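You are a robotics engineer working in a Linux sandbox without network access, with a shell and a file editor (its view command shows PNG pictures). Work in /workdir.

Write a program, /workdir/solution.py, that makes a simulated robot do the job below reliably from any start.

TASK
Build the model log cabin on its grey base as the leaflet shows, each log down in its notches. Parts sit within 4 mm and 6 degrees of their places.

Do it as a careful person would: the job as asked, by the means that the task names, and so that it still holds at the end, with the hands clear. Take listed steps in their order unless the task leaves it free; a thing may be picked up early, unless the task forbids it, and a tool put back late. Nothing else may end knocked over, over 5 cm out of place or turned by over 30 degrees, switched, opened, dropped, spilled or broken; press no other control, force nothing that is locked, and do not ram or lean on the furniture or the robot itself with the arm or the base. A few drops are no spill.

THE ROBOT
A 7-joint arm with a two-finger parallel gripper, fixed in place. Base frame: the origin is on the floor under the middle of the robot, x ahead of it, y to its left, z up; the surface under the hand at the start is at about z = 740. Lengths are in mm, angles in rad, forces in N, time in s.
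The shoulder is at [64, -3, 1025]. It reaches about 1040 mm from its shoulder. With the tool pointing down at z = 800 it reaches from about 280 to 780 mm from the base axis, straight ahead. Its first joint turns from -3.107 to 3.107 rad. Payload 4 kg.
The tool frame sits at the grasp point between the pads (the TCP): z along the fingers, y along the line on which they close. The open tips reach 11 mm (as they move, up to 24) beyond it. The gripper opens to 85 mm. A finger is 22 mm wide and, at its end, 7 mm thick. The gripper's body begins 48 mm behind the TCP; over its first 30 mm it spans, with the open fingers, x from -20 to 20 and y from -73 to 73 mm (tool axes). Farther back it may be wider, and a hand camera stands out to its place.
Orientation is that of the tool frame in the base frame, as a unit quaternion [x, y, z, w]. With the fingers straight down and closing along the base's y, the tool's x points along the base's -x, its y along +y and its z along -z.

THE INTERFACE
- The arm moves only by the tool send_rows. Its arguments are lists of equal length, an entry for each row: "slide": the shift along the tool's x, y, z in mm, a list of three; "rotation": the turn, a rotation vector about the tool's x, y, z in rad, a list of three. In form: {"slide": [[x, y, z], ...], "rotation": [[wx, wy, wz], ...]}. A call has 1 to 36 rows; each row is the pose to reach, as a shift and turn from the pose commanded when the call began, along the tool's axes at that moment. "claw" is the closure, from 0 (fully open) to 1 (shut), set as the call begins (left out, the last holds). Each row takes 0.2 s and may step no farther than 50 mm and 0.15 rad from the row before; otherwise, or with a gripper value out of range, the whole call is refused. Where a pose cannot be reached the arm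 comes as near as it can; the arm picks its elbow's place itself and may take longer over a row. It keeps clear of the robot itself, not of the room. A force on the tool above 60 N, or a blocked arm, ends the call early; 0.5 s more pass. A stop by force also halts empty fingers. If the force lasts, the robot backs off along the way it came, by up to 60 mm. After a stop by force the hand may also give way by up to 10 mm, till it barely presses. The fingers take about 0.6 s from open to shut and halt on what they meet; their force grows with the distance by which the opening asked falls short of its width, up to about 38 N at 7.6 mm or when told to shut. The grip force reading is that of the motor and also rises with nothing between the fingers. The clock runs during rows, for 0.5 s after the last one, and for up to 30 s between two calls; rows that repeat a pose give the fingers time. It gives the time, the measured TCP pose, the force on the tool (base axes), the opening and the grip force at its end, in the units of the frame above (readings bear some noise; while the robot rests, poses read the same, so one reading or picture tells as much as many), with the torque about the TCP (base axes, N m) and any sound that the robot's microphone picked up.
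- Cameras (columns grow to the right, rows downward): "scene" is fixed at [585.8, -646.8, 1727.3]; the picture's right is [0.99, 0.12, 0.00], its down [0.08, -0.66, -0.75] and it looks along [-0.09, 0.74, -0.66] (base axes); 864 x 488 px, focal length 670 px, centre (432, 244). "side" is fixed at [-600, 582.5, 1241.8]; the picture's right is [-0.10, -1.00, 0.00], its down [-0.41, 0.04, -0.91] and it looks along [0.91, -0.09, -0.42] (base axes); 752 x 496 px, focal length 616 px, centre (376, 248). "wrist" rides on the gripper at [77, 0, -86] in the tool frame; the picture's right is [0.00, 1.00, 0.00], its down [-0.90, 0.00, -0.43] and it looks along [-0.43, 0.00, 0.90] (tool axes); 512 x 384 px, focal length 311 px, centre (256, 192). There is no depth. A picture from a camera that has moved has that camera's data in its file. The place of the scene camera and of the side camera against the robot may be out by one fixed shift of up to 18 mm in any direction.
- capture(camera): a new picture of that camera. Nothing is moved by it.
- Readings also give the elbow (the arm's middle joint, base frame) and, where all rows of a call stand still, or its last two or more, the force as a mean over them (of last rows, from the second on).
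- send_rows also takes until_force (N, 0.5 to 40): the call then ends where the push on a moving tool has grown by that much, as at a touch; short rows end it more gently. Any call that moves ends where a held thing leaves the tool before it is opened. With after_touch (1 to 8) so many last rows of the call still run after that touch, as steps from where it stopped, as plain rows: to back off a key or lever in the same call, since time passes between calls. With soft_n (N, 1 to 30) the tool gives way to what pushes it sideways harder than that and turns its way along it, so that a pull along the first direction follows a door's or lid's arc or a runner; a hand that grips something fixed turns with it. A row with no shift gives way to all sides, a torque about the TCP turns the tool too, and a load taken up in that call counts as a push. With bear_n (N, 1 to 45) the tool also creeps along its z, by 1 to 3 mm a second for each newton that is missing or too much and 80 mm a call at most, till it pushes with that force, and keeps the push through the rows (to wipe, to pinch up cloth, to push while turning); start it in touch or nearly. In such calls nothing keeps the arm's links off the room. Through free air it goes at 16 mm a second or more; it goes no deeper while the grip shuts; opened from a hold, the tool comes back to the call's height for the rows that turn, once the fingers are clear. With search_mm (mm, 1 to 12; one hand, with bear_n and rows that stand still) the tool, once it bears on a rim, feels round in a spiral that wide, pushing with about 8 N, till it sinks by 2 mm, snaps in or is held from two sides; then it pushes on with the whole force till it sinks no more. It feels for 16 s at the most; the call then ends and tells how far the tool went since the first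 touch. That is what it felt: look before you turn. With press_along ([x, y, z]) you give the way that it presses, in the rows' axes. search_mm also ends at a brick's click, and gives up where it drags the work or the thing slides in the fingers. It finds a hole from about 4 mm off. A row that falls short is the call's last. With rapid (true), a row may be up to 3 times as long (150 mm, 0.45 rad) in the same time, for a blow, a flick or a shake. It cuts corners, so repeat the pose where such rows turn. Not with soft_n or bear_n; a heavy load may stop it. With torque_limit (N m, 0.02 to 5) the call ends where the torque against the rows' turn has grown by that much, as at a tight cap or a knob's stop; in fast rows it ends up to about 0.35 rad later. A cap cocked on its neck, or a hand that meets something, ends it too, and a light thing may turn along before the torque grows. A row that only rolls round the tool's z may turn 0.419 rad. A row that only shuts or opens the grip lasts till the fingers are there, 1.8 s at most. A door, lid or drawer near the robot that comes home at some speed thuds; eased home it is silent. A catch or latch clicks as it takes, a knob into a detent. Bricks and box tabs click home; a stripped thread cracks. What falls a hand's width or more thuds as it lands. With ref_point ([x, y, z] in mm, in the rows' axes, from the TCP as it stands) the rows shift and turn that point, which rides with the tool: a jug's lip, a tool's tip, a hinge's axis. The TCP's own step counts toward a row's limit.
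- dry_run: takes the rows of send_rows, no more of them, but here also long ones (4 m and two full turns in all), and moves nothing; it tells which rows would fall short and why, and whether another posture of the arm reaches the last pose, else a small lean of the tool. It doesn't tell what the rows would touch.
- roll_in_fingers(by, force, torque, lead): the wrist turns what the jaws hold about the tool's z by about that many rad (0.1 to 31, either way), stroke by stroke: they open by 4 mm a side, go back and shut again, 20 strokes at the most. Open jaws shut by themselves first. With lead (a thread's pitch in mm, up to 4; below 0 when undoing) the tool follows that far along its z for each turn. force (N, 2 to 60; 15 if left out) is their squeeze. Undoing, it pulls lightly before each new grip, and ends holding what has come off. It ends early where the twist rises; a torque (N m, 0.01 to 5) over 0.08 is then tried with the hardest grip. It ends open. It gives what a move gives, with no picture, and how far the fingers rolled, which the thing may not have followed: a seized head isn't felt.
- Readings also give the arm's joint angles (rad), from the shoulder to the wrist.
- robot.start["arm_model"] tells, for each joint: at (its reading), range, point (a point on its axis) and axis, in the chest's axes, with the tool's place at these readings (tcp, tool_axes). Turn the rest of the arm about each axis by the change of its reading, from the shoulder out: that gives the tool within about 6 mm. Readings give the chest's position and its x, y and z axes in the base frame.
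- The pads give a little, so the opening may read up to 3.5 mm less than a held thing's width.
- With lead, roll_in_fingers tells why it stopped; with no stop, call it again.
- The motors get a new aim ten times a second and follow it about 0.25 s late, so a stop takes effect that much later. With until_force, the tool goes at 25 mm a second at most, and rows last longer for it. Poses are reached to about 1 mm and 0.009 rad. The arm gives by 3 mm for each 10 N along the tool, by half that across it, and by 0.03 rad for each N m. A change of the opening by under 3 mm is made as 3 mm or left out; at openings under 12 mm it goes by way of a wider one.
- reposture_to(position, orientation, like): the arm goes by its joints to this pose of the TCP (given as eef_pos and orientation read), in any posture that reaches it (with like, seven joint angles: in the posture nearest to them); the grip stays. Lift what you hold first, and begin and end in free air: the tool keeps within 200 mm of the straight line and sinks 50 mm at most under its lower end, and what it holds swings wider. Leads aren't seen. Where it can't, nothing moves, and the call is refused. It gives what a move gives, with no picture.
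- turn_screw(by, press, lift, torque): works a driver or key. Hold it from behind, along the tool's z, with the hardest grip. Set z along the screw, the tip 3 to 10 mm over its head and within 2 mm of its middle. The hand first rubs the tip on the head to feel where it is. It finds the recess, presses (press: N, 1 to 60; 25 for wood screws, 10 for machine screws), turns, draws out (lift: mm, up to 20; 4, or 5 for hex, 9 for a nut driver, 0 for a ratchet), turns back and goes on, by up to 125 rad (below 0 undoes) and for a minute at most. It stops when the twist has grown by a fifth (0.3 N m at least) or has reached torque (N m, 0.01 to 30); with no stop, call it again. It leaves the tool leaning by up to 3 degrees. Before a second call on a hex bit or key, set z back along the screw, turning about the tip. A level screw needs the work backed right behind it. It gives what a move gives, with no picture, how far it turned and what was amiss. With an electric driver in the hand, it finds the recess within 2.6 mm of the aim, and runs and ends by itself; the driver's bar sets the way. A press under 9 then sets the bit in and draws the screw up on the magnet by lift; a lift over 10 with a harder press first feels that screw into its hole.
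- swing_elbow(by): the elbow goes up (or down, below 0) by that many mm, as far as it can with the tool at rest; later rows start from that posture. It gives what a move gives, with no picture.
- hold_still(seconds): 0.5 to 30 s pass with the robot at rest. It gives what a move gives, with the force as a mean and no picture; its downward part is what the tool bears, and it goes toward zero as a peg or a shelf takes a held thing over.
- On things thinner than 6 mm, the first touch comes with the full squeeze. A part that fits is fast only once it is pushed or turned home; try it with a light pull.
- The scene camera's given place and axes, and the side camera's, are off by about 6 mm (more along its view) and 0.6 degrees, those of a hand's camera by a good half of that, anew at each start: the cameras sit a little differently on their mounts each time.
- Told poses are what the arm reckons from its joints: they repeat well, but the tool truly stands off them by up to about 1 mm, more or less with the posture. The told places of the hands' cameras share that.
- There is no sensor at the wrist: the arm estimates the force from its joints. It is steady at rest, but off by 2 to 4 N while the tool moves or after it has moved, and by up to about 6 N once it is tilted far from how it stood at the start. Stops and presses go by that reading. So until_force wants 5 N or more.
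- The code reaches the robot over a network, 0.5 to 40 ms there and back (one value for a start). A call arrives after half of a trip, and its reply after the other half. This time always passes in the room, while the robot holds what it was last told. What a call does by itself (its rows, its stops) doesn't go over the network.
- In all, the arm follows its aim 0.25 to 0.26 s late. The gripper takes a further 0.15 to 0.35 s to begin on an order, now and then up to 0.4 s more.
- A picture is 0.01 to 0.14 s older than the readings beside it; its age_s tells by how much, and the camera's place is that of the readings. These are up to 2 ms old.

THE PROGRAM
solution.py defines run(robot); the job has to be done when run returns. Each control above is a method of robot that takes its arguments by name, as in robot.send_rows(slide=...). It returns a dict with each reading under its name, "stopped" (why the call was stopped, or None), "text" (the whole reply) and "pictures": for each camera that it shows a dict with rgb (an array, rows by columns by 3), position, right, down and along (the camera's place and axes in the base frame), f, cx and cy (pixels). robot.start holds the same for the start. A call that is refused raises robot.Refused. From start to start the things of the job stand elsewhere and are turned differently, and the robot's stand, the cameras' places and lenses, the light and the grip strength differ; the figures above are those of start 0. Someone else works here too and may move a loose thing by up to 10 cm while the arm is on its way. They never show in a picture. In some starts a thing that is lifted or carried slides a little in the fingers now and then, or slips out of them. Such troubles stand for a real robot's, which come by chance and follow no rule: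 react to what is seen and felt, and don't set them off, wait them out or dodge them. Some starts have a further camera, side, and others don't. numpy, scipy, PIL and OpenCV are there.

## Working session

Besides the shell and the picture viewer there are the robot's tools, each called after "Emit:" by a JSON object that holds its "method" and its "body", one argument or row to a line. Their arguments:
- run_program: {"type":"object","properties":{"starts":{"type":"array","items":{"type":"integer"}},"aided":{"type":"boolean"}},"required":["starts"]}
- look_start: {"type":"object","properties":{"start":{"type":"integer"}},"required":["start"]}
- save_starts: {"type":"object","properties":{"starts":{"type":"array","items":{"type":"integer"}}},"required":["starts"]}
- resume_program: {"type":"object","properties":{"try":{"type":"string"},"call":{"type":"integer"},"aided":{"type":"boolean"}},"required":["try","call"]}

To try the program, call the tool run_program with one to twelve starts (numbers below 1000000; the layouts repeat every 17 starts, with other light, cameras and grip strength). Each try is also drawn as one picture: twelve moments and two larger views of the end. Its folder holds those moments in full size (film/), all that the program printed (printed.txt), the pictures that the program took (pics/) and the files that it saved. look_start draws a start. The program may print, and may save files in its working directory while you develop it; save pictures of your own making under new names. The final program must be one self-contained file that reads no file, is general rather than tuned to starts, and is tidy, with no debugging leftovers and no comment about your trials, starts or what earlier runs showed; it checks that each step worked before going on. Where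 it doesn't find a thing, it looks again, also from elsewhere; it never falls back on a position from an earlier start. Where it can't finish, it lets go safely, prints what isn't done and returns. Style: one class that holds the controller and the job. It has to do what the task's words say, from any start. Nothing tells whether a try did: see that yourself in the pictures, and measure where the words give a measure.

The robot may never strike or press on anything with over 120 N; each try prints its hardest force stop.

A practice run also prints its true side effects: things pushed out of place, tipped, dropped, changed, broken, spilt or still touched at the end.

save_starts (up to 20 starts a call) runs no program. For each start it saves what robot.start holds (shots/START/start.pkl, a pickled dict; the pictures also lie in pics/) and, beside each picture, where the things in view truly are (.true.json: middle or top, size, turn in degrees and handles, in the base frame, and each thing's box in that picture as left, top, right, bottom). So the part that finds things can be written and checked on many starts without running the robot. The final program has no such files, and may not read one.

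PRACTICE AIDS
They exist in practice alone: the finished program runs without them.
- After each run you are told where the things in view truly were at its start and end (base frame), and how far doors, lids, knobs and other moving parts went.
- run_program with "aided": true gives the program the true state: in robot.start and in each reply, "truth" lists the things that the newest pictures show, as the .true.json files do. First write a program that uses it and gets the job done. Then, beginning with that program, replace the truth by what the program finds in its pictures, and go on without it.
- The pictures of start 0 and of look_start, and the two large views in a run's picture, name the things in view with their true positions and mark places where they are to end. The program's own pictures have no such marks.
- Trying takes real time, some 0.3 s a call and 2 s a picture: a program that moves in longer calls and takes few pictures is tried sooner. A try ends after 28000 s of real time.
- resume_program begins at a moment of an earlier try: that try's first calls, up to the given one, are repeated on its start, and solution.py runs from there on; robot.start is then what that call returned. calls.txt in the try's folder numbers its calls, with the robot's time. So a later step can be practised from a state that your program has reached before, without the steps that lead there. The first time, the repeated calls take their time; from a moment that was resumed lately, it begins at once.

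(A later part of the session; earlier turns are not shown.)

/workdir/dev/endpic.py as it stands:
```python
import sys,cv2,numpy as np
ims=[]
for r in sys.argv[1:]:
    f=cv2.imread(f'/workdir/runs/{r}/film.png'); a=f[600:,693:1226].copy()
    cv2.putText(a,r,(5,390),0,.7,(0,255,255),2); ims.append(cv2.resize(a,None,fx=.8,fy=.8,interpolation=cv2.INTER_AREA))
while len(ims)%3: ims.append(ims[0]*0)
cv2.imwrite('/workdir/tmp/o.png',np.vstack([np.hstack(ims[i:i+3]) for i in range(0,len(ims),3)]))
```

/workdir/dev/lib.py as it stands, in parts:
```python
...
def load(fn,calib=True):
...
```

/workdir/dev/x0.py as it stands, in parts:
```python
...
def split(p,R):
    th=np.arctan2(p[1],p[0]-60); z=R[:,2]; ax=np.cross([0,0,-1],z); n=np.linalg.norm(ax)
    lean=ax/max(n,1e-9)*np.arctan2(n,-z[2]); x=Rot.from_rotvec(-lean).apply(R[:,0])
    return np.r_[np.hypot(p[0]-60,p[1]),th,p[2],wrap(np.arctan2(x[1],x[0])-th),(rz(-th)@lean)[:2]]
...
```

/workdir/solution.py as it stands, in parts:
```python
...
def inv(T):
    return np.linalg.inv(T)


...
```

View /workdir/tmp/o.png

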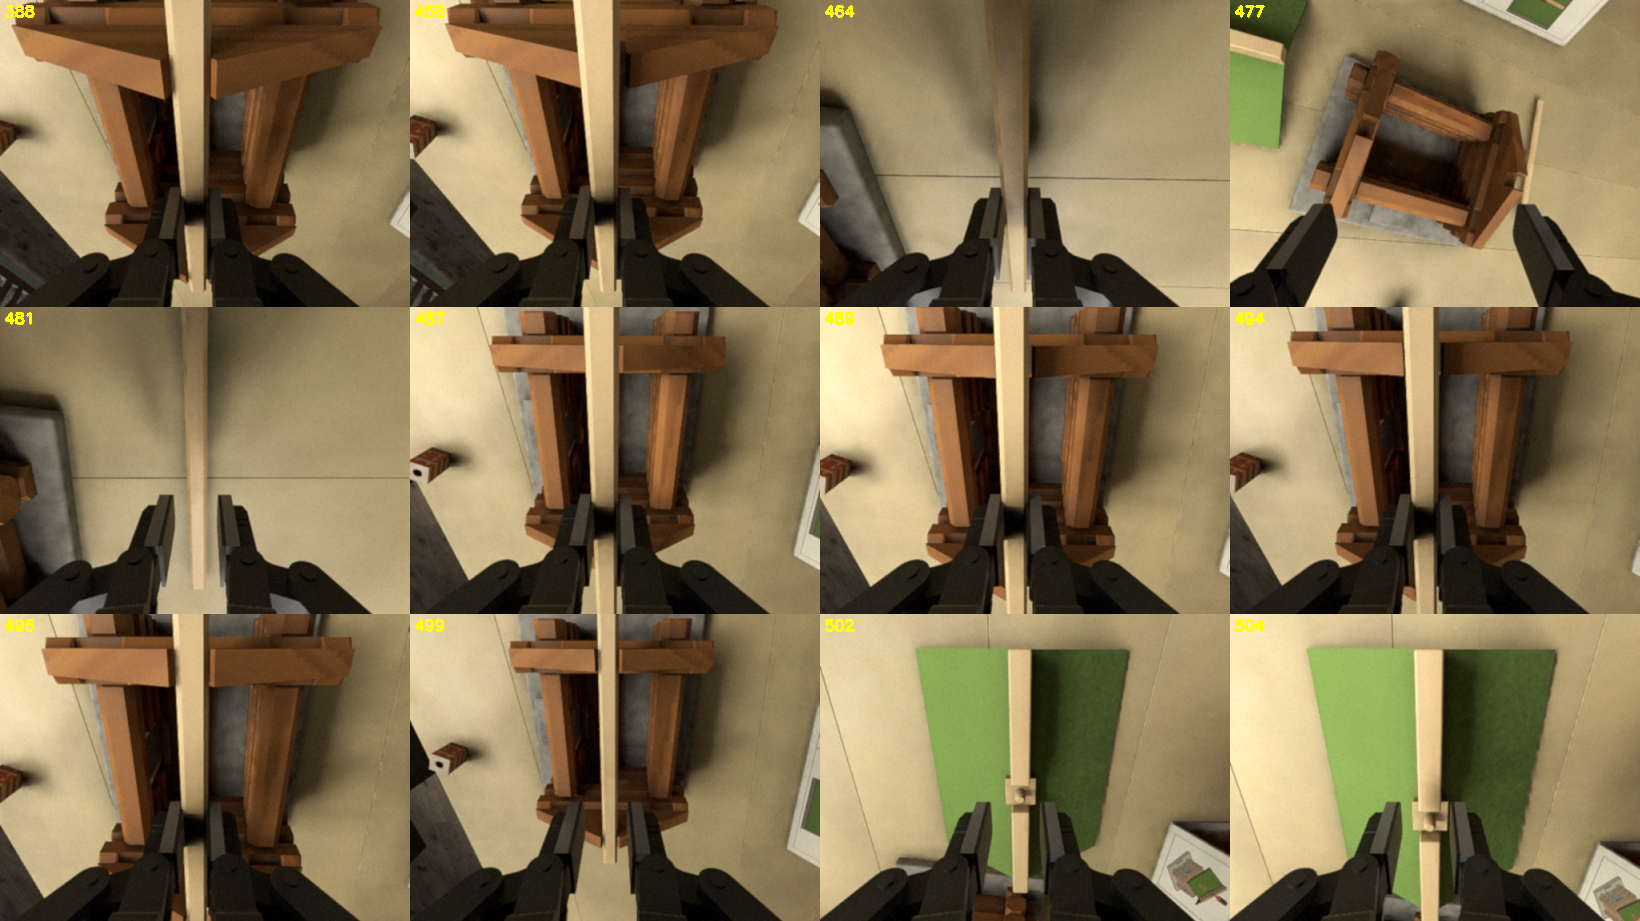

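```bash
cd /workdir && ls runs | grep -E '^0(29|30|31)' | tr '\n' ' '; for r in runs/031_* runs/030_*; do [ -f $r/log.txt ] && { echo $r; awk '/grip.*(gable|beam|roof|chimney)/{p=1} p&&/down/{print "   ",k,$0} /grip/{k=$0; sub(/.*grip /,"",k); k=substr(k,1,12)}' $r/log.txt | cut -c1-120; }; done | head -120; cat src/b_parts.py
```

```text
029_start110 029_start119 029_start120 029_start122 029_start124 029_start126 029_start129 029_start131 030_start129 030_start138 031_start140 031_start142 031_start144 031_start145 031_start147 031_start148 031_start149 031_start151 runs/031_start140
    gable True 0 337 584s  down 0.0 0.0 0.48 0.49 0.56
    gable True 0 355 614s  down 0.0 0.0 0.67 0.67 0.97
    beam True 0. 372 637s  down 0.0 0.0 0.44 0.44 0.65
    roof True 2. 389 666s  down 0.0 0.0 -0.02 -0.11 0.32
    chimney True 407 693s  down 0.0 0.0 0.02 0.02 0.03
runs/031_start142
    gable True 0 314 526s  down 0.0 0.0 0.09 0.1 0.28
    gable True 0 332 555s  down 0.0 0.0 0.57 0.59 0.61
    beam True 0. 349 581s  down 0.0 0.0 -0.22 -0.23 -0.07
    roof True 1. 367 607s  down 0.0 0.0 1.42 1.49 1.69
    chimney True 385 632s  down 0.0 0.0 0.01 0.01 0.07
runs/031_start144
    gable True 0 328 566s  down 0.0 0.0 0.43 0.4 0.69
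    gable True 0 345 590s  down 0.0 0.0 0.41 0.39 0.61
    beam True 0. 363 622s  down 0.0 0.0 0.49 -0.06 0.27
    roof True 0. 380 644s  down 0.0 0.0 0.79 0.88 1.43
    chimney True 397 668s  down 0.0 0.0 0.21 0.2 0.22
runs/031_start145
    gable True 0 328 598s  down 0.0 0.0 0.91 0.89 0.98
    gable True 3 345 631s  down 0.0 0.0 0.46 0.47 0.73
    beam True 0. 362 653s  down 0.0 0.0 -0.03 -0.03 0.19
    roof True 1. 379 677s  down 0.0 0.0 2.1 2.04 2.36
    chimney True 399 711s  down 0.0 0.0 -0.33 -0.36 -0.18
runs/031_start147
    gable True 0 341 586s  down 0.0 0.0 0.1 0.09 0.2
    gable True 0 358 614s  down 0.0 0.0 0.74 0.75 0.79
    beam True 0. 375 635s  down 0.0 0.0 -0.01 -0.01 0.09
    roof True 0. 408 688s  down 0.0 0.0 1.13 1.16 1.66
    chimney True 425 708s  down 0.0 0.0 0.0 0.19 0.36
runs/031_start148
    gable True 1 325 536s  down 0.0 0.0 1.15 1.18 1.24
    gable True 1 342 565s  down 0.0 0.0 0.91 0.91 1.35
    beam True 0. 360 591s  down 0.0 0.0 -0.18 2.65 3.5
    roof True 2. 377 623s  down 0.0 0.0 1.02 1.07 1.8
    chimney True 394 645s  down 0.0 0.0 -0.03 0.38 0.49
runs/031_start149
    gable True 0 318 575s  down 0.0 0.0 0.8 0.8 0.83
    gable True 1 335 599s  down 0.0 0.0 0.31 0.33 0.51
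    beam True 0. 352 623s  down 0.0 0.0 -0.31 0.21 0.93
    roof True 0. 369 650s  down 0.0 0.0 1.06 1.07 1.18
    chimney True 386 678s  down 0.0 0.0 0.05 0.71 0.75
runs/031_start151
    gable True 0 315 533s  down 0.0 0.0 0.91 0.9 1.25
    gable True 0 333 569s  down 0.0 0.0 2.33 2.13 2.23
    beam True 0. 350 593s  down 0.0 0.0 0.75 -1.73 -0.82
    roof True 0. 379 648s  down 0.0 0.0 1.56 1.58 2.09
    chimney True 396 673s  down 0.0 0.0 0.19 0.2 0.26
runs/030_start129
    gable True 0 310 1573s  down 0.0 0.0 1.1 1.26 1.4
    gable True 0 327 1599s  down 0.0 0.0 0.44 1.31 1.5
    beam True 0. 344 1630s  down 0.0 0.0 1.5 0.85 1.22
    roof True 0. 361 1655s  down 0.0 0.0 1.13 1.06 1.59
    chimney True 379 1684s  down 0.0 0.0 -0.11 -0.11 -0.07
runs/030_start138
    gable True 0 315 1557s  down 0.0 0.0 0.76 0.74 1.19
    gable True 0 333 1587s  down 0.0 0.0 0.58 0.56 0.87
    beam True 0. 350 1612s  down 0.0 0.0 -0.41 -0.43 -0.36
    roof True 0. 367 1638s  down 0.0 0.0 0.78 0.86 1.28
    chimney True 384 1662s  down 0.0 0.0 -0.48 -0.21 -0.02


# ---------------------------------------------------------------- the kit

BROWN, GREEN, GREY, COOL, ODD, PALE, WARM, ANY = range(8)


def chamfered(y, z, cut):
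    """A rectangular section with its corners cut off."""
    return [(s * a, t * b) for a, b in ((y, z - cut), (y - cut, z)) for s in (1, -1) for t in (1, -1)]


def log_pieces(start, end, notches, half=False):
    """The pieces of a log along x, notched from above and below."""
    xs = [start] + [x + s * 12.5 for x in notches for s in (-1, 1)] + [end]
    sections = [chamfered(11, 11, 4.8), list(itertools.product((-11, 11), (-5.5, 5.5)))]
    if half:
        sections = [[p for p in section if p[1] > 0] + [(11, 0), (-11, 0)] for section in sections]
    return [bar(xs[i:i + 2], sections[i % 2]) for i in range(len(xs) - 1)]


def base_pieces():
    """The plate with its doorstep, three sills and the two rails that take the door."""
    pieces = [box((-111.7, 111.7), (-99.7, 87.7), (0, 13.8)), box((-26, 26), (-92, -68), (13.8, 19))]
    for y, sill in ((48, (-96, 96, (-70, 70))), (-48, (-96, -23.5, (-70,))), (-48, (23.5, 96, (70,)))):
        pieces += [piece + (0, y, 14) for piece in log_pieces(*sill, half=True)]
    return pieces + [box((-22, 22), (-48 + s * 7, -48 + s * 15), (13.8, 22.7)) for s in (1, -1)]


def gable_pieces():
    """A cross log under a triangle with a slot for the beam."""
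    outline = (74, 11), (74, 11.7), (7.2, 11), (7.2, 50.6)
    slopes = [np.array([(s * x, y, z) for x, z in outline for y in (-6, 6)]) for s in (1, -1)]
    return log_pieces(-74, 74, (-48, 48)) + slopes + [box((-7.2, 7.2), (-6, 6), (11, 36.5))]


def roof_pieces():
    """Two slopes and a ridge, with the chimney's seat and peg in its gap."""
    slopes = [bar((-104, 104), [(0, 49), (0, 54), (s * 85.5, 0), (s * 85.5, 4.6)]) for s in (1, -1)]
    ridge = [box((s * 12.5, s * 104), (-7, 7), (50, 67.2)) for s in (1, -1)]
    return slopes + ridge + [box((-12.2, 12.2), (-12.2, 12.2), (49, 55.7)), box((-3.3, 3.3), (-3.3, 3.3), (55, 66))]


def door_pieces():
    return [np.vstack([box((-22, 22), (-6, 6), (-25.7, 25.7)), box((-20.7, 20.7), (-4.7, 4.7), (-27, 27))])]


def leaflet_pieces():
    return [bar((-208.5, 208.5), [(0, 0), (3, 0), (139, 269), (142, 269)]), box((-208.5, 208.5), (3, 190), (0, 2))]


def both_ways(*values):
    return sorted({s * value for value in values for s in (1, -1)}, key=abs)


def rest(width, xs, at, low, turn=turned(), cost=0.0, roll=0.0, sway=0.0, shallow=(0, 4)):
    """A way in which a part lies stably, `turn` away from upright, and how it is held from above then.

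    It is `width` thick between the fingers, and held at one of `xs` and the height `at`, with the tips no lower
    than `low`. Closing fingers right it by up to `roll`; let go, it rights itself by up to `sway`.
    """
    return Record(width=width, xs=xs, at=at, low=low, turn=turn, cost=cost, roll=roll, sway=sway, shallow=shallow)


def kind_of(pieces, count, colour, least, alike=(turned(),), rests=(), paint=ANY, twins=(turned(),),
            lead=0, slack=0.08, sure=0.32, vague=0):
    """A kind of part. From the score `least` it counts as seen, and from `sure` as seen in its place.

    Its pieces account for the colours `paint`. The turns `alike` leave it the same, the turns `twins` nearly so.
    It meets its seat `lead` above its place, and may be let go there rolled by `slack`. Colour alone leaves its
    heading open by `vague`.
    """
    return Record(pieces=pieces, count=count, colour=colour, least=least, alike=np.array(alike), rests=rests, sure=sure,
                  paint=np.resize(paint, len(pieces)), twins=np.array(twins), lead=lead, slack=slack, vague=vague)


def kind_of_log(half, notches, count, xs):
    """A kind of log, which may lie on any of its eight sides."""
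    rests = [rest(22, xs, 0, -8.5, roll=0.42, sway=0.4), rest(22, xs, 0, -8.5, turned(PI / 2), 8, shallow=(0, 4, 10))]
    rests += [rest(24, xs, 0, -4, turned(s * PI / 4), 4, shallow=(0, 3)) for s in (1, -1)]
    alike, ends = (OVER, HALF_TURN[:1]) if len(notches) == 2 else (OVER[::2], HALF_TURN)
    return kind_of(log_pieces(-half, half, notches), count, BROWN, 0.24, alike, rests, BROWN,
                   [way.turn @ end for way in rests for end in ends], 5.5, 0.16)


HALF_TURN = [turned(), turned(z=PI)]
OVER = [A @ B for B in (turned(), turned(PI)) for A in HALF_TURN]
KINDS = {
    'base': kind_of(base_pieces(), 1, GREY, 0.06, paint=[GREY] * 2 + [BROWN] * 11 + [ANY] * 2),
    'leaflet': kind_of(leaflet_pieces(), 1, COOL, 0.04),
    'roof': kind_of(roof_pieces(), 1, GREEN, 0.18, HALF_TURN,
                    [rest(14, both_ways(26, 36), 63, 53, roll=0.42, sway=0.08)], [GREEN] * 2 + [ANY] * 4, lead=8),
    'gable': kind_of(gable_pieces(), 2, BROWN, 0.24, HALF_TURN,
                     [rest(12, both_ways(0, 14), 29, 16, roll=0.42, sway=0.08),
                      rest(61, (0,), 0, -4.5, pose((0, 19.5, 0), (PI / 2, 0, 0)), 8, shallow=(0, 2))], BROWN, lead=5.5),
    'long log': kind_of_log(96, (-70, 70), 4, both_ways(0, 20, 40)),
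    'cross log': kind_of_log(74, (-48, 48), 6, both_ways(0, 11, 22)),
    'short log': kind_of_log(36.5, (10.5,), 4, (-14, -9)),
    'beam': kind_of([bar((-96, 96), chamfered(6, 6, 1.7))], 1, PALE, 0.125,
                    [A @ turned(k * PI / 2) for k in range(4) for A in HALF_TURN],
                    [rest(12, both_ways(0, 20, 40), 1, -3.7, roll=0.42, sway=0.4)], lead=13, sure=0.19),
    'door': kind_of(door_pieces(), 1, COOL, 0.12, OVER,
                    [rest(12, (0,), 15, 2, roll=0.42), rest(12, both_ways(12), 10, -3, turned(y=PI / 2), 8),
                     rest(44, both_ways(12), 0, -4.5, turned(z=PI / 2) @ turned(PI / 2), 8, shallow=(0,))],
                    lead=9, vague=0.3),
    'chimney': kind_of([box((-10.9, 10.9), (-10.9, 10.9), (-20, 20))], 1, ODD, 0.18,
                       [turned(z=k * PI / 2) @ A for A in OVER[::2] for k in range(4)],
                       [rest(22, (0,), 11, 0, roll=0.42, sway=0.16),
                        rest(22, both_ways(8), 0, -8.5, turned(y=PI / 2), 8)],
                       lead=12.5, slack=0, sure=0.4, vague=0.52),
}


def leaflet_slots():
    """The places on the base, whose door side is -y, in the order of the leaflet's steps."""
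    def across(kind, z):
        return [(kind, flat(x, 0, z, PI / 2)) for x in (-70, 70)]

    def walls(z):
        return [('short log', flat(-59.5, -48, z, PI)), ('short log', flat(59.5, -48, z)), ('long log', flat(0, 48, z))]

    steps = [[('door', flat(0, -48, 41))], across('cross log', 25), walls(36), across('cross log', 47), walls(58),
             across('cross log', 69), [('long log', flat(0, y, 80)) for y in (-48, 48)], across('gable', 91),
             [('beam', flat(0, 0, 134))], [('roof', flat(0, 0, 97.2))], [('chimney', flat(0, 0, 172.9))]]
    return [Record(kind=kind, place=place, step=n, part=None, meant=place, tries=0)
            for n, step in enumerate(steps, 1) for kind, place in step]


@lru_cache(maxsize=None)
def shape_of(kind):
    return solid(KINDS[kind].pieces, 12.0 if kind == 'leaflet' else 4.0)


@lru_cache(maxsize=None)
def cloud_of(kind):
    """Points that fill a part."""
    shape = shape_of(kind)
    grid = box(*(np.linspace(low, high, int((high - low) / 3) + 2)
                 for low, high in zip(shape.corners.min(0), shape.corners.max(0))))
    return grid[depth(shape, grid) > -0.3]


def thing(kind, T, twins=(turned(),)):
    """A part at a pose. `place` is its pose on the base once it is built in; `votes` weigh its `twins`."""
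    return Record(kind=kind, shape=shape_of(kind), T=T, place=None, twins=np.array(twins), votes=np.zeros(len(twins)),
                  doubtful=False)


def resting(kind, T, level):
    """The pose T, raised or lowered till the part touches the level."""
    return flat(0, 0, level - apply(T, shape_of(kind).corners)[:, 2].min()) @ T


def play(kind, length):
    """A twist in a part's frame by which its corners move about so far."""
    size = np.ptp(shape_of(kind).corners, axis=0) / 2
    return np.r_[[length] * 3, np.minimum(0.06 * length, length / norm(size * (1 - np.eye(3))))]


# ---------------------------------------------------------------- the hand

UPPER_ARM, FOREARM, HAND, SPAN = 420.8, 314.4, 309.5, 728.0
OPENINGS = (0, 8.8, 12.4, 17.2, 21.2, 25.2, 29.2, 34.4, 42.4, 51.2, 68.4, 85.2)
CLAWS = (1, 0.9, 0.85, 0.8, 0.75, 0.7, 0.65, 0.6, 0.5, 0.4, 0.2, 0)
TILTS = both_ways(0, 0.1, 0.2, 0.32, 0.45, 0.6, 0.8)
DOWN = turned(PI)
MOUNT = pose((76.8, 0, -86.1), (0, -0.4448, 0)) @ turned(z=PI / 2)


def finger_tip(opening):
    """How far the finger tips reach beyond the TCP."""
    return np.sqrt(57.5 ** 2 - (opening / 2 - 5.5) ** 2) - 34


@lru_cache(maxsize=None)
def hand_shape(opening, grow=0.0):
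    """The fingers, their links and the gripper's body; unless grown, also the camera and the wrist."""
    tip, pieces = finger_tip(opening), []
    for s in (1, -1):
        def level(x, out, z):
            return box((-x - grow, x + grow), (s * (opening / 2 - grow), s * (opening / 2 + out + grow)), (z,))
        pieces += [np.vstack([level(11, 7, tip + grow), level(11, 7, tip - 38)]),
                   np.vstack([level(7, 11, tip - 6.5), level(7, 13.5, tip - 12), level(9, 31, tip - 47)]),
                   np.vstack([level(19.5, 14, tip - 39), box((-19.5, 19.5), (s * 8, s * 22), (-75,))]),
                   np.vstack([level(14, 31, tip - 46), box((-14, 14), (s * 10, s * 70), (-70,))])]
    pieces += [box((-20, 20), (-25, 25), (-48, -70)), box((-20, 20), (-70, 70), (-70, -100))]
    if not grow:
        pieces += [box((-60, 97), (-45, 45), (-84, -170)), box((-45, 45), (-45, 45), (-170, -330))]
    return solid(pieces, 8.0)


def lowest(shape, T):
    """The height of a solid's lowest point, for one pose or many."""
    return (T[..., 2, :3] @ shape.corners.T).min(-1) + T[..., 2, 3]


def too_flat(T):
    """Infinite for tool poses that lean too far to work near a table."""
    return np.where(T[..., 2, 2] < -0.65, 0, np.inf)


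@lru_cache(maxsize=None)
def table_poses(kind):
    """The poses in which a part may be let go on a table at height 0, and what speaks against each."""
    found = [(resting(kind, turned(roll) @ way.turn @ A, 0), way.cost + 4 * abs(roll))
             for way in KINDS[kind].rests for roll in both_ways(*np.arange(0, way.sway + 0.01, 0.08))
             for A in KINDS[kind].alike]
    return [np.array(column) for column in zip(*found)]


def lay_down(kind, held, width):
    """The best pose in which a grip can leave a part on a table at height 0, and what speaks against it."""
    poses, costs = table_poses(kind)
    lifts = np.maximum(-1.5 - lowest(hand_shape(width + 5), poses @ held), 0)
    costs = costs + 0.7 * lifts + too_flat(poses @ held)
    return flat(0, 0, lifts[costs.argmin()]) @ poses[costs.argmin()], costs.min()


@lru_cache(maxsize=None)
def grips(kind):
    """Ways to hold a part: the tool's pose in its frame while taking it and once held, and their costs."""
    found = []
    for way in KINDS[kind].rests:
        tips = box((-9.5, 9.5), (-way.width / 2 - 11, way.width / 2 + 11), (0,))
        pitches, rolls = np.linspace(-0.8, 0.8, 17), both_ways(*np.arange(0, way.roll + 0.01, 0.06))
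        for x, pitch, roll, flip, shallow in itertools.product(way.xs, pitches, rolls, (0, PI), way.shallow):
            centre = pose((x, 0, way.at))
            take = centre @ turned(roll) @ turned(y=pitch) @ turned(z=flip) @ DOWN
            beyond = (way.low + shallow - 2 * abs(roll) - apply(take, tips)[:, 2].min()) / take[2, 2]
            if beyond > (-6 if way.cost else -0.5):
                take = take @ pose((0, 0, beyond - finger_tip(way.width)))
                held = inv(way.turn) @ centre @ turned(-roll) @ inv(centre) @ take
                cost = 1.5 * abs(pitch) + 8 * abs(roll) + 0.1 * shallow + abs(abs(x) - abs(way.xs[0])) / 40
                found.append((inv(way.turn) @ take, held, way.width, cost, lay_down(kind, held, way.width)[1]))
    return Record(**dict(zip(('take', 'held', 'width', 'cost', 'aside'), map(np.array, zip(*found)))))
```

```bash
cd /workdir && python - <<'E'
import glob,json,numpy as np, importlib.util
sp=importlib.util.spec_from_file_location('s','/workdir/solution.py'); s=importlib.util.module_from_spec(sp); sp.loader.exec_module(s)
n=lambda f:int(f.split('/')[-1][:3])
def tool(f):
    j=json.load(open(f)); C=np.eye(4); C[:3,0]=j['right'];C[:3,1]=j['down'];C[:3,2]=j['along'];C[:3,3]=j['position']
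    R=np.array([[0,1,0],[-0.9026,0,-0.4305],[-0.4305,0,0.9026]]).T
    M=np.eye(4);M[:3,:3]=R;M[:3,3]=(77,0,-86)
    return C@np.linalg.inv(M)
for r,lo,hi in (('033_start348',340,535),('033_start312',340,440),('033_start402',340,440)):
  print(r)
  for f in sorted(glob.glob(f'/workdir/runs/{r}/pics/*_wrist.json')):
    if lo<=n(f)<=hi:
        T=tool(f); print(n(f),np.round(T[:3,3],1),np.round(T[:3,2],3))
E
```

```text
033_start348
340 [ 725.8 -132.   827.2] [-0.001  0.    -1.   ]
344 [ 725.6 -132.1  825.1] [-0.001  0.    -1.   ]
347 [576.7 171.2 900.8] [ 0.013  0.013 -1.   ]
349 [576.4 171.2 878.8] [ 0.013  0.013 -1.   ]
351 [577.1 171.1 871. ] [ 0.011  0.013 -1.   ]
354 [575.1 170.8 941. ] [ 0.017  0.007 -1.   ]
356 [ 578.3 -445.4  859.7] [ 0.003 -0.    -1.   ]
358 [ 578.3 -445.3  827.1] [ 0.003  0.    -1.   ]
362 [ 578.3 -446.2  823.9] [ 0.003  0.001 -1.   ]
365 [560.9  32.1 899.8] [ 0.011 -0.011 -1.   ]
367 [559.8  32.5 877.7] [ 0.01  -0.012 -1.   ]
369 [560.   32.6 869.4] [ 0.008 -0.01  -1.   ]
372 [559.5  33.5 939.2] [ 0.012 -0.01  -1.   ]
374 [ 326.9 -159.8  832.9] [ 0.016  0.292 -0.956]
376 [ 328.  -149.6  802.3] [ 0.016  0.292 -0.956]
380 [ 329.  -138.6  801.5] [ 0.015  0.297 -0.955]
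384 [569.  108.4 931.7] [-0.033 -0.29  -0.957]
386 [569.5 107.7 906.7] [-0.05  -0.287 -0.957]
388 [568.7 106.6 892.8] [-0.047 -0.26  -0.965]
391 [569.2 105.5 903.9] [-0.052 -0.253 -0.966]
393 [568.6 105.7 893. ] [-0.05  -0.259 -0.965]
396 [569.1 107.7 903.6] [-0.055 -0.251 -0.966]
398 [568.7 108.2 892.8] [-0.053 -0.258 -0.965]
401 [569.9 106.6 904.5] [-0.052 -0.246 -0.968]
403 [570.2 106.7 892.8] [-0.057 -0.262 -0.963]
406 [567.7 106.  904.7] [-0.059 -0.251 -0.966]
408 [567.9 106.7 892.8] [-0.057 -0.259 -0.964]
411 [569.6 105.2 904.2] [-0.059 -0.251 -0.966]
414 [569.1 105.6 893. ] [-0.05  -0.255 -0.966]
417 [567.3 105.6 904.2] [-0.054 -0.247 -0.967]
419 [567.  105.8 892.8] [-0.053 -0.254 -0.966]
422 [569.2 107.2 905.5] [-0.053 -0.253 -0.966]
424 [569.6 107.8 892.9] [-0.058 -0.258 -0.965]
427 [566.2 107.6 905.1] [-0.058 -0.247 -0.967]
429 [566.5 107.8 892.8] [-0.056 -0.255 -0.965]
432 [567.4 104.5 904.8] [-0.056 -0.254 -0.965]
434 [566.8 105.3 892.6] [-0.055 -0.255 -0.965]
437 [567.1 108.7 904.4] [-0.055 -0.248 -0.967]
439 [567.8 109.6 892.7] [-0.06  -0.259 -0.964]
442 [567.8 104.3 904.7] [-0.047 -0.251 -0.967]
444 [568.5 104.8 892.8] [-0.06  -0.262 -0.963]
447 [565.6 104.3 905.1] [-0.053 -0.248 -0.967]
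450 [566.5 105.5 892.6] [-0.06  -0.264 -0.963]
453 [568.7 108.9 904.3] [-0.053 -0.25  -0.967]
455 [568.7 108.1 892.7] [-0.05  -0.26  -0.964]
458 [566.3 108.9 904.3] [-0.049 -0.248 -0.967]
460 [566.9 109.3 892.7] [-0.048 -0.256 -0.966]
464 [606.1 -97.4 782.5] [-0.253  0.022 -0.967]
468 [624.5 -99.  835. ] [-0.253  0.022 -0.967]
470 [582.4 105.1 971.8] [ 0.092  0.017 -0.996]
472 [544.3  44.8 959.2] [ 0.356  0.409 -0.84 ]
474 [529.8  94.4 968.1] [ 0.45   0.089 -0.889]
477 [523.8 146.7 959. ] [ 0.488 -0.243 -0.838]
479 [600.9 -96.9 834.2] [-0.001 -0.002 -1.   ]
481 [601.  -96.8 802. ] [-0.001 -0.002 -1.   ]
485 [600.9 -97.1 800.2] [-0.    -0.002 -1.   ]
487 [565.1 101.4 931.7] [ 0.002 -0.    -1.   ]
489 [565.6 101.3 906.7] [-0.013 -0.002 -1.   ]
491 [565.8 101.7 891.5] [-0.013 -0.006 -1.   ]
494 [566.2 100.4 905. ] [-0.023 -0.008 -1.   ]
496 [566.3 100.2 891.6] [-0.021 -0.007 -1.   ]
499 [567.1 101.2 958.9] [-0.026 -0.012 -1.   ]
502 [626.4 379.7 885.9] [ 0.001 -0.003 -1.   ]
504 [626.1 379.8 853.2] [ 0.    -0.003 -1.   ]
508 [627.4 380.  852.2] [-0.004  0.005 -1.   ]
510 [568.8 127.9 944.7] [-0.008  0.006 -1.   ]
512 [568.8 127.7 922. ] [-0.008  0.006 -1.   ]
514 [569.3 128.  912.4] [-0.004  0.004 -1.   ]
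517 [569.6 127.4 981.4] [-0.004  0.004 -1.   ]
519 [371.5  73.1 851.9] [-0.187  0.075 -0.979]
521 [363.8  74.3 820.2] [-0.177  0.077 -0.981]
525 [357.8  77.2 818.2] [-0.178  0.08  -0.981]
528 [567.5 102.1 972.5] [-0.166  0.011 -0.986]
530 [567.8 102.  949.7] [-0.167  0.011 -0.986]
532 [567.9 101.6 934.8] [-0.167  0.011 -0.986]
535 [ 579.7  100.8 1003.8] [-0.166  0.011 -0.986]
033_start312
342 [687.3 307.8 825.1] [ 0.001 -0.    -1.   ]
345 [528.  440.2 901.1] [-0.009  0.008 -1.   ]
347 [526.7 439.5 877.1] [ 0.007 -0.004 -1.   ]
349 [527.8 440.7 871.2] [-0.009 -0.021 -1.   ]
352 [528.2 442.2 940.9] [-0.008 -0.021 -1.   ]
354 [658.9 251.2 860.7] [-0.003 -0.001 -1.   ]
356 [658.5 251.7 828.7] [-0.003 -0.001 -1.   ]
360 [658.  252.  825.8] [-0.001 -0.    -1.   ]
364 [430.1 540.6 900.8] [ 0.006  0.006 -1.   ]
366 [429.8 540.1 879.6] [ 0.006  0.006 -1.   ]
368 [430.1 540.2 870.9] [ 0.005  0.006 -1.   ]
371 [429.4 539.7 941.3] [ 0.005  0.006 -1.   ]
373 [239.  311.6 835.4] [ 0.156 -0.123 -0.98 ]
375 [244.3 308.6 804.9] [ 0.157 -0.123 -0.98 ]
379 [250.7 303.3 802.8] [ 0.156 -0.123 -0.98 ]
381 [475.3 493.7 933.3] [ 0.141 -0.142 -0.98 ]
384 [475.9 493.4 911.7] [ 0.141 -0.142 -0.98 ]
386 [475.3 493.5 895.4] [ 0.141 -0.142 -0.98 ]
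389 [465.8 503.2 964.4] [ 0.141 -0.142 -0.98 ]
392 [293.5 740.1 879.6] [ 0.433  0.219 -0.875]
394 [306.9 746.9 851.7] [ 0.433  0.219 -0.874]
398 [323.6 755.  854.5] [ 0.429  0.215 -0.877]
401 [502.3 465.7 947.9] [-0.335  0.346 -0.877]
403 [502.  465.8 926.2] [-0.334  0.351 -0.875]
405 [502.5 466.2 915.9] [-0.335  0.35  -0.875]
408 [525.8 441.  976.5] [-0.335  0.35  -0.875]
411 [394.7 308.3 853.5] [ 0.001  0.002 -1.   ]
413 [394.5 308.2 820.6] [-0.     0.001 -1.   ]
417 [394.3 308.7 818.4] [ 0.     0.001 -1.   ]
419 [477.6 489.6 971.5] [ 0.01   0.027 -1.   ]
421 [478.1 490.  949. ] [ 0.01   0.026 -1.   ]
424 [477.6 490.4 934.6] [ 0.007  0.009 -1.   ]
427 [ 477.2  489.5 1004. ] [ 0.007  0.009 -1.   ]
033_start402
340 [ 653.1 -169.5  859.7] [ 0.001  0.001 -1.   ]
342 [ 652.6 -169.   827. ] [ 0.001  0.001 -1.   ]
346 [ 652.7 -169.3  824.6] [ 0.     0.002 -1.   ]
349 [633.4 155.7 900.6] [-0.002  0.003 -1.   ]
351 [633.2 155.8 878.5] [-0.003  0.003 -1.   ]
353 [633.7 155.8 870.3] [-0.001  0.003 -1.   ]
356 [634.1 155.6 939.9] [-0.001  0.003 -1.   ]
359 [ 709.  -167.5  860.5] [-0. -0. -1.]
361 [ 709.6 -166.8  828. ] [-0. -0. -1.]
365 [ 709.7 -167.   825.4] [-0. -0. -1.]
367 [649.   16.3 900.3] [ 0.002  0.004 -1.   ]
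369 [648.5  16.5 878.1] [ 0.002  0.004 -1.   ]
371 [649.2  16.6 870.4] [ 0.003  0.004 -1.   ]
374 [648.8  16.6 939.8] [ 0.002  0.005 -1.   ]
376 [387.9 119.  835.2] [-0.01  -0.196 -0.981]
379 [388.1 112.5 803.2] [-0.01  -0.196 -0.981]
383 [388.1 104.7 800.8] [-0.008 -0.195 -0.981]
385 [641.   89.6 931.8] [ 0.026 -0.192 -0.981]
387 [641.6  89.4 910.8] [ 0.027 -0.192 -0.981]
389 [641.   89.5 894. ] [ 0.026 -0.192 -0.981]
392 [639.6 103.2 963. ] [ 0.023 -0.199 -0.98 ]
394 [683.1 436.5 884.2] [ 0.097  0.279 -0.955]
396 [685.2 444.9 853.7] [ 0.097  0.278 -0.956]
401 [688.5 456.6 852.5] [ 0.093  0.28  -0.956]
403 [644.5  55.6 945.6] [-0.04   0.296 -0.954]
405 [645.2  55.5 923. ] [-0.04   0.296 -0.954]
407 [645.2  55.8 913.6] [-0.038  0.297 -0.954]
410 [647.7  35.  979.2] [-0.038  0.297 -0.954]
413 [444.7  86.9 852.3] [ 0.002  0.002 -1.   ]
415 [444.5  87.5 819.6] [ 0.001  0.002 -1.   ]
419 [444.3  87.4 816.3] [ 0.001  0.002 -1.   ]
422 [641.2  86.2 971.3] [ 0.002 -0.    -1.   ]
424 [642.2  85.8 949.4] [ 0.014  0.003 -1.   ]
426 [641.9  85.9 933.6] [ 0.001 -0.001 -1.   ]
429 [ 641.6   86.1 1003.7] [ 0.001 -0.    -1.   ]
```

Emit:
{"method": "run_program", "body": {
  "starts": [420,438,456,474,492,527]
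}}

```text
start 420: the program ran to its end; ended at 675 s after 397 calls; force stops 0; side effects: none; picture: runs/034_start420/film.png
truly, at the start (base frame, mm): cabin base middle [509.0, 446.0, 752.0], turned -47.0 degrees; cabin door middle [435.0, 332.0, 767.0], turned -61.0 degrees; cross log middle [299.0, 485.0, 751.0], turned 41.0 degrees; cross log middle [275.0, 534.0, 751.0], turned 41.0 degrees; long log middle [545.0, 118.0, 751.0], turned -45.0 degrees; short log middle [654.0, 8.0, 751.0], turned -59.0 degrees; short log middle [761.0, 88.0, 751.0], turned -150.0 degrees; cross log middle [222.0, 558.0, 751.0], turned 47.0 degrees; cross log middle [162.0, 570.0, 751.0], turned 45.0 degrees; long log middle [575.0, 168.0, 751.0], turned -43.0 degrees; short log middle [763.0, 12.0, 751.0], turned 34.0 degrees; short log middle [737.0, 414.0, 751.0], turned 5.0 degrees; cross log middle [134.0, 639.0, 751.0], turned 51.0 degrees; cross log middle [77.0, 659.0, 751.0], turned -134.0 degrees; long log middle [633.0, 197.0, 751.0], turned -36.0 degrees; long log middle [698.0, 240.0, 751.0], turned 139.0 degrees
truly, at the end (base frame, mm): cabin base middle [509.0, 446.0, 752.0], turned -47.0 degrees; cabin door middle [478.0, 418.0, 781.0], turned -46.0 degrees; cross log middle [466.0, 501.0, 765.0], turned 43.0 degrees; cross log middle [561.0, 399.0, 765.0], turned 43.0 degrees; long log middle [549.0, 483.0, 820.0], turned 133.0 degrees; short log middle [437.0, 461.0, 798.0], turned 133.0 degrees; short log middle [518.0, 374.0, 776.0], turned -47.0 degrees; cross log middle [465.0, 501.0, 787.0], turned 43.0 degrees; cross log middle [561.0, 399.0, 787.0], turned 43.0 degrees; long log middle [479.0, 417.0, 820.0], turned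 133.0 degrees; short log middle [519.0, 373.0, 798.0], turned -47.0 degrees; short log middle [438.0, 460.0, 776.0], turned 133.0 degrees; cross log middle [465.0, 501.0, 809.0], turned 43.0 degrees; cross log middle [561.0, 399.0, 809.0], turned -137.0 degrees; long log middle [548.0, 483.0, 798.0], turned 133.0 degrees; long log middle [548.0, 483.0, 776.0], turned -47.0 degrees
The cabin is built.

start 438: the program ran to its end; ended at 708 s after 417 calls; force stops 0; side effects: none; picture: runs/034_start438/film.png
truly, at the start (base frame, mm): cabin base middle [477.0, 425.0, 752.0], turned -50.0 degrees; cabin door middle [381.0, 233.0, 767.0], turned -56.0 degrees; cross log middle [253.0, 423.0, 751.0], turned 45.0 degrees; cross log middle [204.0, 451.0, 751.0], turned 53.0 degrees; long log middle [494.0, 117.0, 751.0], turned -46.0 degrees; short log middle [637.0, 9.0, 751.0], turned 97.0 degrees; short log middle [894.0, 92.0, 751.0], turned 139.0 degrees; cross log middle [196.0, 514.0, 751.0], turned 44.0 degrees; cross log middle [141.0, 534.0, 751.0], turned 44.0 degrees; long log middle [536.0, 132.0, 751.0], turned -45.0 degrees; short log middle [663.0, -110.0, 751.0], turned -55.0 degrees; short log middle [790.0, -63.0, 751.0], turned -2.0 degrees; cross log middle [77.0, 624.0, 751.0], turned -165.0 degrees; cross log middle [-5.0, 692.0, 751.0], turned 41.0 degrees; long log middle [580.0, 196.0, 751.0], turned -40.0 degrees; long log middle [679.0, 215.0, 751.0], turned 119.0 degrees
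truly, at the end (base frame, mm): cabin base middle [477.0, 425.0, 752.0], turned -50.0 degrees; cabin door middle [445.0, 399.0, 781.0], turned -50.0 degrees; cross log middle [437.0, 483.0, 765.0], turned 40.0 degrees; cross log middle [526.0, 376.0, 765.0], turned 40.0 degrees; long log middle [519.0, 460.0, 820.0], turned 130.0 degrees; short log middle [407.0, 444.0, 776.0], turned 130.0 degrees; short log middle [484.0, 353.0, 798.0], turned -50.0 degrees; cross log middle [437.0, 483.0, 787.0], turned 40.0 degrees; cross log middle [527.0, 376.0, 787.0], turned 40.0 degrees; long log middle [445.0, 398.0, 820.0], turned 130.0 degrees; short log middle [483.0, 353.0, 776.0], turned -50.0 degrees; short log middle [407.0, 445.0, 798.0], turned 131.0 degrees; cross log middle [437.0, 483.0, 809.0], turned -140.0 degrees; cross log middle [527.0, 376.0, 809.0], turned 40.0 degrees; long log middle [518.0, 461.0, 776.0], turned 130.0 degrees; long log middle [519.0, 461.0, 798.0], turned -50.0 degrees
The cabin is built.

start 456: the program ran to its end; ended at 659 s after 399 calls; force stops 0; side effects: none; picture: runs/034_start456/film.png
truly, at the start (base frame, mm): cabin base middle [419.0, 448.0, 752.0], turned -134.0 degrees; cabin door middle [356.0, 223.0, 767.0], turned -59.0 degrees; cross log middle [186.0, 405.0, 751.0], turned 50.0 degrees; cross log middle [132.0, 447.0, 751.0], turned 55.0 degrees; long log middle [410.0, 94.0, 751.0], turned -36.0 degrees; short log middle [687.0, 153.0, 751.0], turned -139.0 degrees; short log middle [558.0, 323.0, 751.0], turned 119.0 degrees; cross log middle [95.0, 496.0, 751.0], turned 41.0 degrees; cross log middle [77.0, 559.0, 751.0], turned 45.0 degrees; long log middle [461.0, 133.0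, 751.0], turned -51.0 degrees; short log middle [576.0, 47.0, 751.0], turned 40.0 degrees; short log middle [626.0, -92.0, 751.0], turned 56.0 degrees; cross log middle [48.0, 761.0, 751.0], turned 178.0 degrees; cross log middle [-82.0, 632.0, 751.0], turned -99.0 degrees; long log middle [526.0, 193.0, 751.0], turned -54.0 degrees; long log middle [759.0, 51.0, 751.0], turned -148.0 degrees
truly, at the end (base frame, mm): cabin base middle [419.0, 448.0, 752.0], turned -134.0 degrees; cabin door middle [389.0, 477.0, 781.0], turned -134.0 degrees; cross log middle [472.0, 495.0, 765.0], turned 136.0 degrees; cross log middle [374.0, 394.0, 765.0], turned 136.0 degrees; long log middle [388.0, 477.0, 820.0], turned 46.0 degrees; short log middle [347.0, 435.0, 798.0], turned -134.0 degrees; short log middle [430.0, 520.0, 776.0], turned 46.0 degrees; cross log middle [471.0, 495.0, 787.0], turned 136.0 degrees; cross log middle [374.0, 393.0, 787.0], turned 136.0 degrees; long log middle [457.0, 411.0, 798.0], turned 46.0 degrees; short log middle [429.0, 520.0, 798.0], turned 46.0 degrees; short log middle [347.0, 435.0, 776.0], turned -134.0 degrees; cross log middle [374.0, 393.0, 809.0], turned 136.0 degrees; cross log middle [471.0, 494.0, 809.0], turned -44.0 degrees; long log middle [457.0, 411.0, 776.0], turned 46.0 degrees; long log middle [457.0, 411.0, 820.0], turned -134.0 degrees
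The cabin is built.

start 474: the program ran to its end; ended at 692 s after 406 calls; force stops 0; side effects: none; picture: runs/034_start474/film.png
truly, at the start (base frame, mm): cabin base middle [601.0, 27.0, 752.0], turned 173.0 degrees; cabin door middle [407.0, -11.0, 767.0], turned -100.0 degrees; cross log middle [406.0, 206.0, 751.0], turned -10.0 degrees; cross log middle [476.0, 283.0, 751.0], turned -2.0 degrees; long log middle [378.0, -246.0, 751.0], turned -87.0 degrees; short log middle [383.0, -421.0, 751.0], turned 54.0 degrees; short log middle [569.0, -328.0, 751.0], turned 147.0 degrees; cross log middle [396.0, 348.0, 751.0], turned -7.0 degrees; cross log middle [618.0, 453.0, 751.0], turned 2.0 degrees; long log middle [435.0, -200.0, 751.0], turned -90.0 degrees; short log middle [323.0, -220.0, 751.0], turned -89.0 degrees; short log middle [559.0, -410.0, 751.0], turned 141.0 degrees; cross log middle [487.0, 563.0, 751.0], turned -169.0 degrees; cross log middle [429.0, 482.0, 751.0], turned 165.0 degrees; long log middle [483.0, -214.0, 751.0], turned -87.0 degrees; long log middle [753.0, -332.0, 751.0], turned -6.0 degrees
truly, at the end (base frame, mm): cabin base middle [601.0, 27.0, 752.0], turned 173.0 degrees; cabin door middle [606.0, 68.0, 781.0], turned 173.0 degrees; cross log middle [669.0, 12.0, 765.0], turned 83.0 degrees; cross log middle [531.0, 29.0, 765.0], turned 83.0 degrees; long log middle [606.0, 68.0, 820.0], turned -7.0 degrees; short log middle [666.0, 61.0, 798.0], turned -7.0 degrees; short log middle [547.0, 75.0, 776.0], turned 173.0 degrees; cross log middle [670.0, 11.0, 787.0], turned 83.0 degrees; cross log middle [531.0, 29.0, 787.0], turned 83.0 degrees; long log middle [595.0, -27.0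, 798.0], turned -7.0 degrees; short log middle [665.0, 61.0, 776.0], turned -7.0 degrees; short log middle [548.0, 76.0, 798.0], turned 173.0 degrees; cross log middle [531.0, 29.0, 809.0], turned -97.0 degrees; cross log middle [670.0, 12.0, 809.0], turned -97.0 degrees; long log middle [594.0, -27.0, 776.0], turned -7.0 degrees; long log middle [594.0, -27.0, 820.0], turned -7.0 degrees
The cabin is built.

start 492: the program ran to its end; ended at 643 s after 386 calls; force stops 0; side effects: none; picture: runs/034_start492/film.png
truly, at the start (base frame, mm): cabin base middle [763.0, 76.0, 752.0], turned -95.0 degrees; cabin door middle [618.0, 93.0, 767.0], turned -72.0 degrees; cross log middle [630.0, 272.0, 751.0], turned 3.0 degrees; cross log middle [600.0, 328.0, 751.0], turned 4.0 degrees; long log middle [548.0, -185.0, 751.0], turned -97.0 degrees; short log middle [536.0, -328.0, 751.0], turned -23.0 degrees; short log middle [670.0, -142.0, 751.0], turned -101.0 degrees; cross log middle [590.0, 392.0, 751.0], turned -2.0 degrees; cross log middle [604.0, 439.0, 751.0], turned -1.0 degrees; long log middle [845.0, -210.0, 751.0], turned -121.0 degrees; short log middle [624.0, -274.0, 751.0], turned -95.0 degrees; short log middle [673.0, -303.0, 751.0], turned -86.0 degrees; cross log middle [556.0, 480.0, 751.0], turned 1.0 degrees; cross log middle [697.0, 573.0, 751.0], turned 152.0 degrees; long log middle [613.0, -125.0, 751.0], turned -85.0 degrees; long log middle [737.0, -427.0, 751.0], turned -12.0 degrees
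truly, at the end (base frame, mm): cabin base middle [763.0, 76.0, 752.0], turned -95.0 degrees; cabin door middle [721.0, 79.0, 781.0], turned 85.0 degrees; cross log middle [775.0, 144.0, 765.0], turned -5.0 degrees; cross log middle [763.0, 5.0, 765.0], turned -5.0 degrees; long log middle [818.0, 71.0, 798.0], turned -94.0 degrees; short log middle [717.0, 19.0, 798.0], turned -95.0 degrees; short log middle [726.0, 138.0, 776.0], turned 85.0 degrees; cross log middle [775.0, 145.0, 787.0], turned -5.0 degrees; cross log middle [764.0, 5.0, 787.0], turned -5.0 degrees; long log middle [817.0, 70.0, 820.0], turned -95.0 degrees; short log middle [716.0, 20.0, 776.0], turned -95.0 degrees; short log middle [726.0, 137.0, 798.0], turned 85.0 degrees; cross log middle [775.0, 144.0, 809.0], turned -5.0 degrees; cross log middle [764.0, 4.0, 809.0], turned 175.0 degrees; long log middle [817.0, 71.0, 776.0], turned 85.0 degrees; long log middle [722.0, 79.0, 820.0], turned 85.0 degrees
The cabin is built.

start 527: the program ran to its end; ended at 760 s after 420 calls; force stops 0; side effects: none; picture: runs/034_start527/film.png
truly, at the start (base frame, mm): cabin base middle [448.0, 519.0, 752.0], turned -45.0 degrees; cabin door middle [336.0, 424.0, 767.0], turned -39.0 degrees; cross log middle [216.0, 511.0, 751.0], turned -135.0 degrees; cross log middle [206.0, 590.0, 751.0], turned 42.0 degrees; long log middle [454.0, 205.0, 751.0], turned 125.0 degrees; short log middle [781.0, 212.0, 751.0], turned -148.0 degrees; short log middle [566.0, 262.0, 751.0], turned -10.0 degrees; cross log middle [120.0, 590.0, 751.0], turned -140.0 degrees; cross log middle [83.0, 635.0, 751.0], turned 44.0 degrees; long log middle [494.0, 251.0, 751.0], turned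 -44.0 degrees; short log middle [548.0, 118.0, 751.0], turned -136.0 degrees; short log middle [698.0, 160.0, 751.0], turned -76.0 degrees; cross log middle [70.0, 701.0, 751.0], turned 49.0 degrees; cross log middle [31.0, 822.0, 751.0], turned -110.0 degrees; long log middle [624.0, 372.0, 751.0], turned 136.0 degrees; long log middle [725.0, 69.0, 751.0], turned -145.0 degrees
truly, at the end (base frame, mm): cabin base middle [448.0, 519.0, 752.0], turned -45.0 degrees; cabin door middle [418.0, 490.0, 781.0], turned -45.0 degrees; cross log middle [403.0, 573.0, 765.0], turned -135.0 degrees; cross log middle [502.0, 474.0, 765.0], turned 45.0 degrees; long log middle [419.0, 490.0, 820.0], turned -44.0 degrees; short log middle [461.0, 448.0, 798.0], turned -45.0 degrees; short log middle [376.0, 531.0, 776.0], turned 136.0 degrees; cross log middle [402.0, 573.0, 787.0], turned -135.0 degrees; cross log middle [502.0, 475.0, 787.0], turned 45.0 degrees; long log middle [486.0, 558.0, 798.0], turned -44.0 degrees; short log middle [461.0, 448.0, 776.0], turned -45.0 degrees; short log middle [376.0, 532.0, 798.0], turned 135.0 degrees; cross log middle [403.0, 573.0, 809.0], turned 45.0 degrees; cross log middle [503.0, 475.0, 809.0], turned -135.0 degrees; long log middle [486.0, 558.0, 776.0], turned -45.0 degrees; long log middle [486.0, 558.0, 820.0], turned -44.0 degrees
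The cabin is built.
```

```bash
cd /workdir/dev && R="034_start420 034_start438 034_start456 034_start474 034_start492 034_start527"; python endpic.py $R; rm -f ../tmp/e?.png; python events.py $R
```

```text
034_start420 [('320', 4)]
034_start438 [('183', 4), ('452', 4)]
034_start456 [('214', 4)]
034_start474 [('163', 4)]
034_start492 []
034_start527 [('057', 4), ('143', 4), ('418', 4)]
8
```

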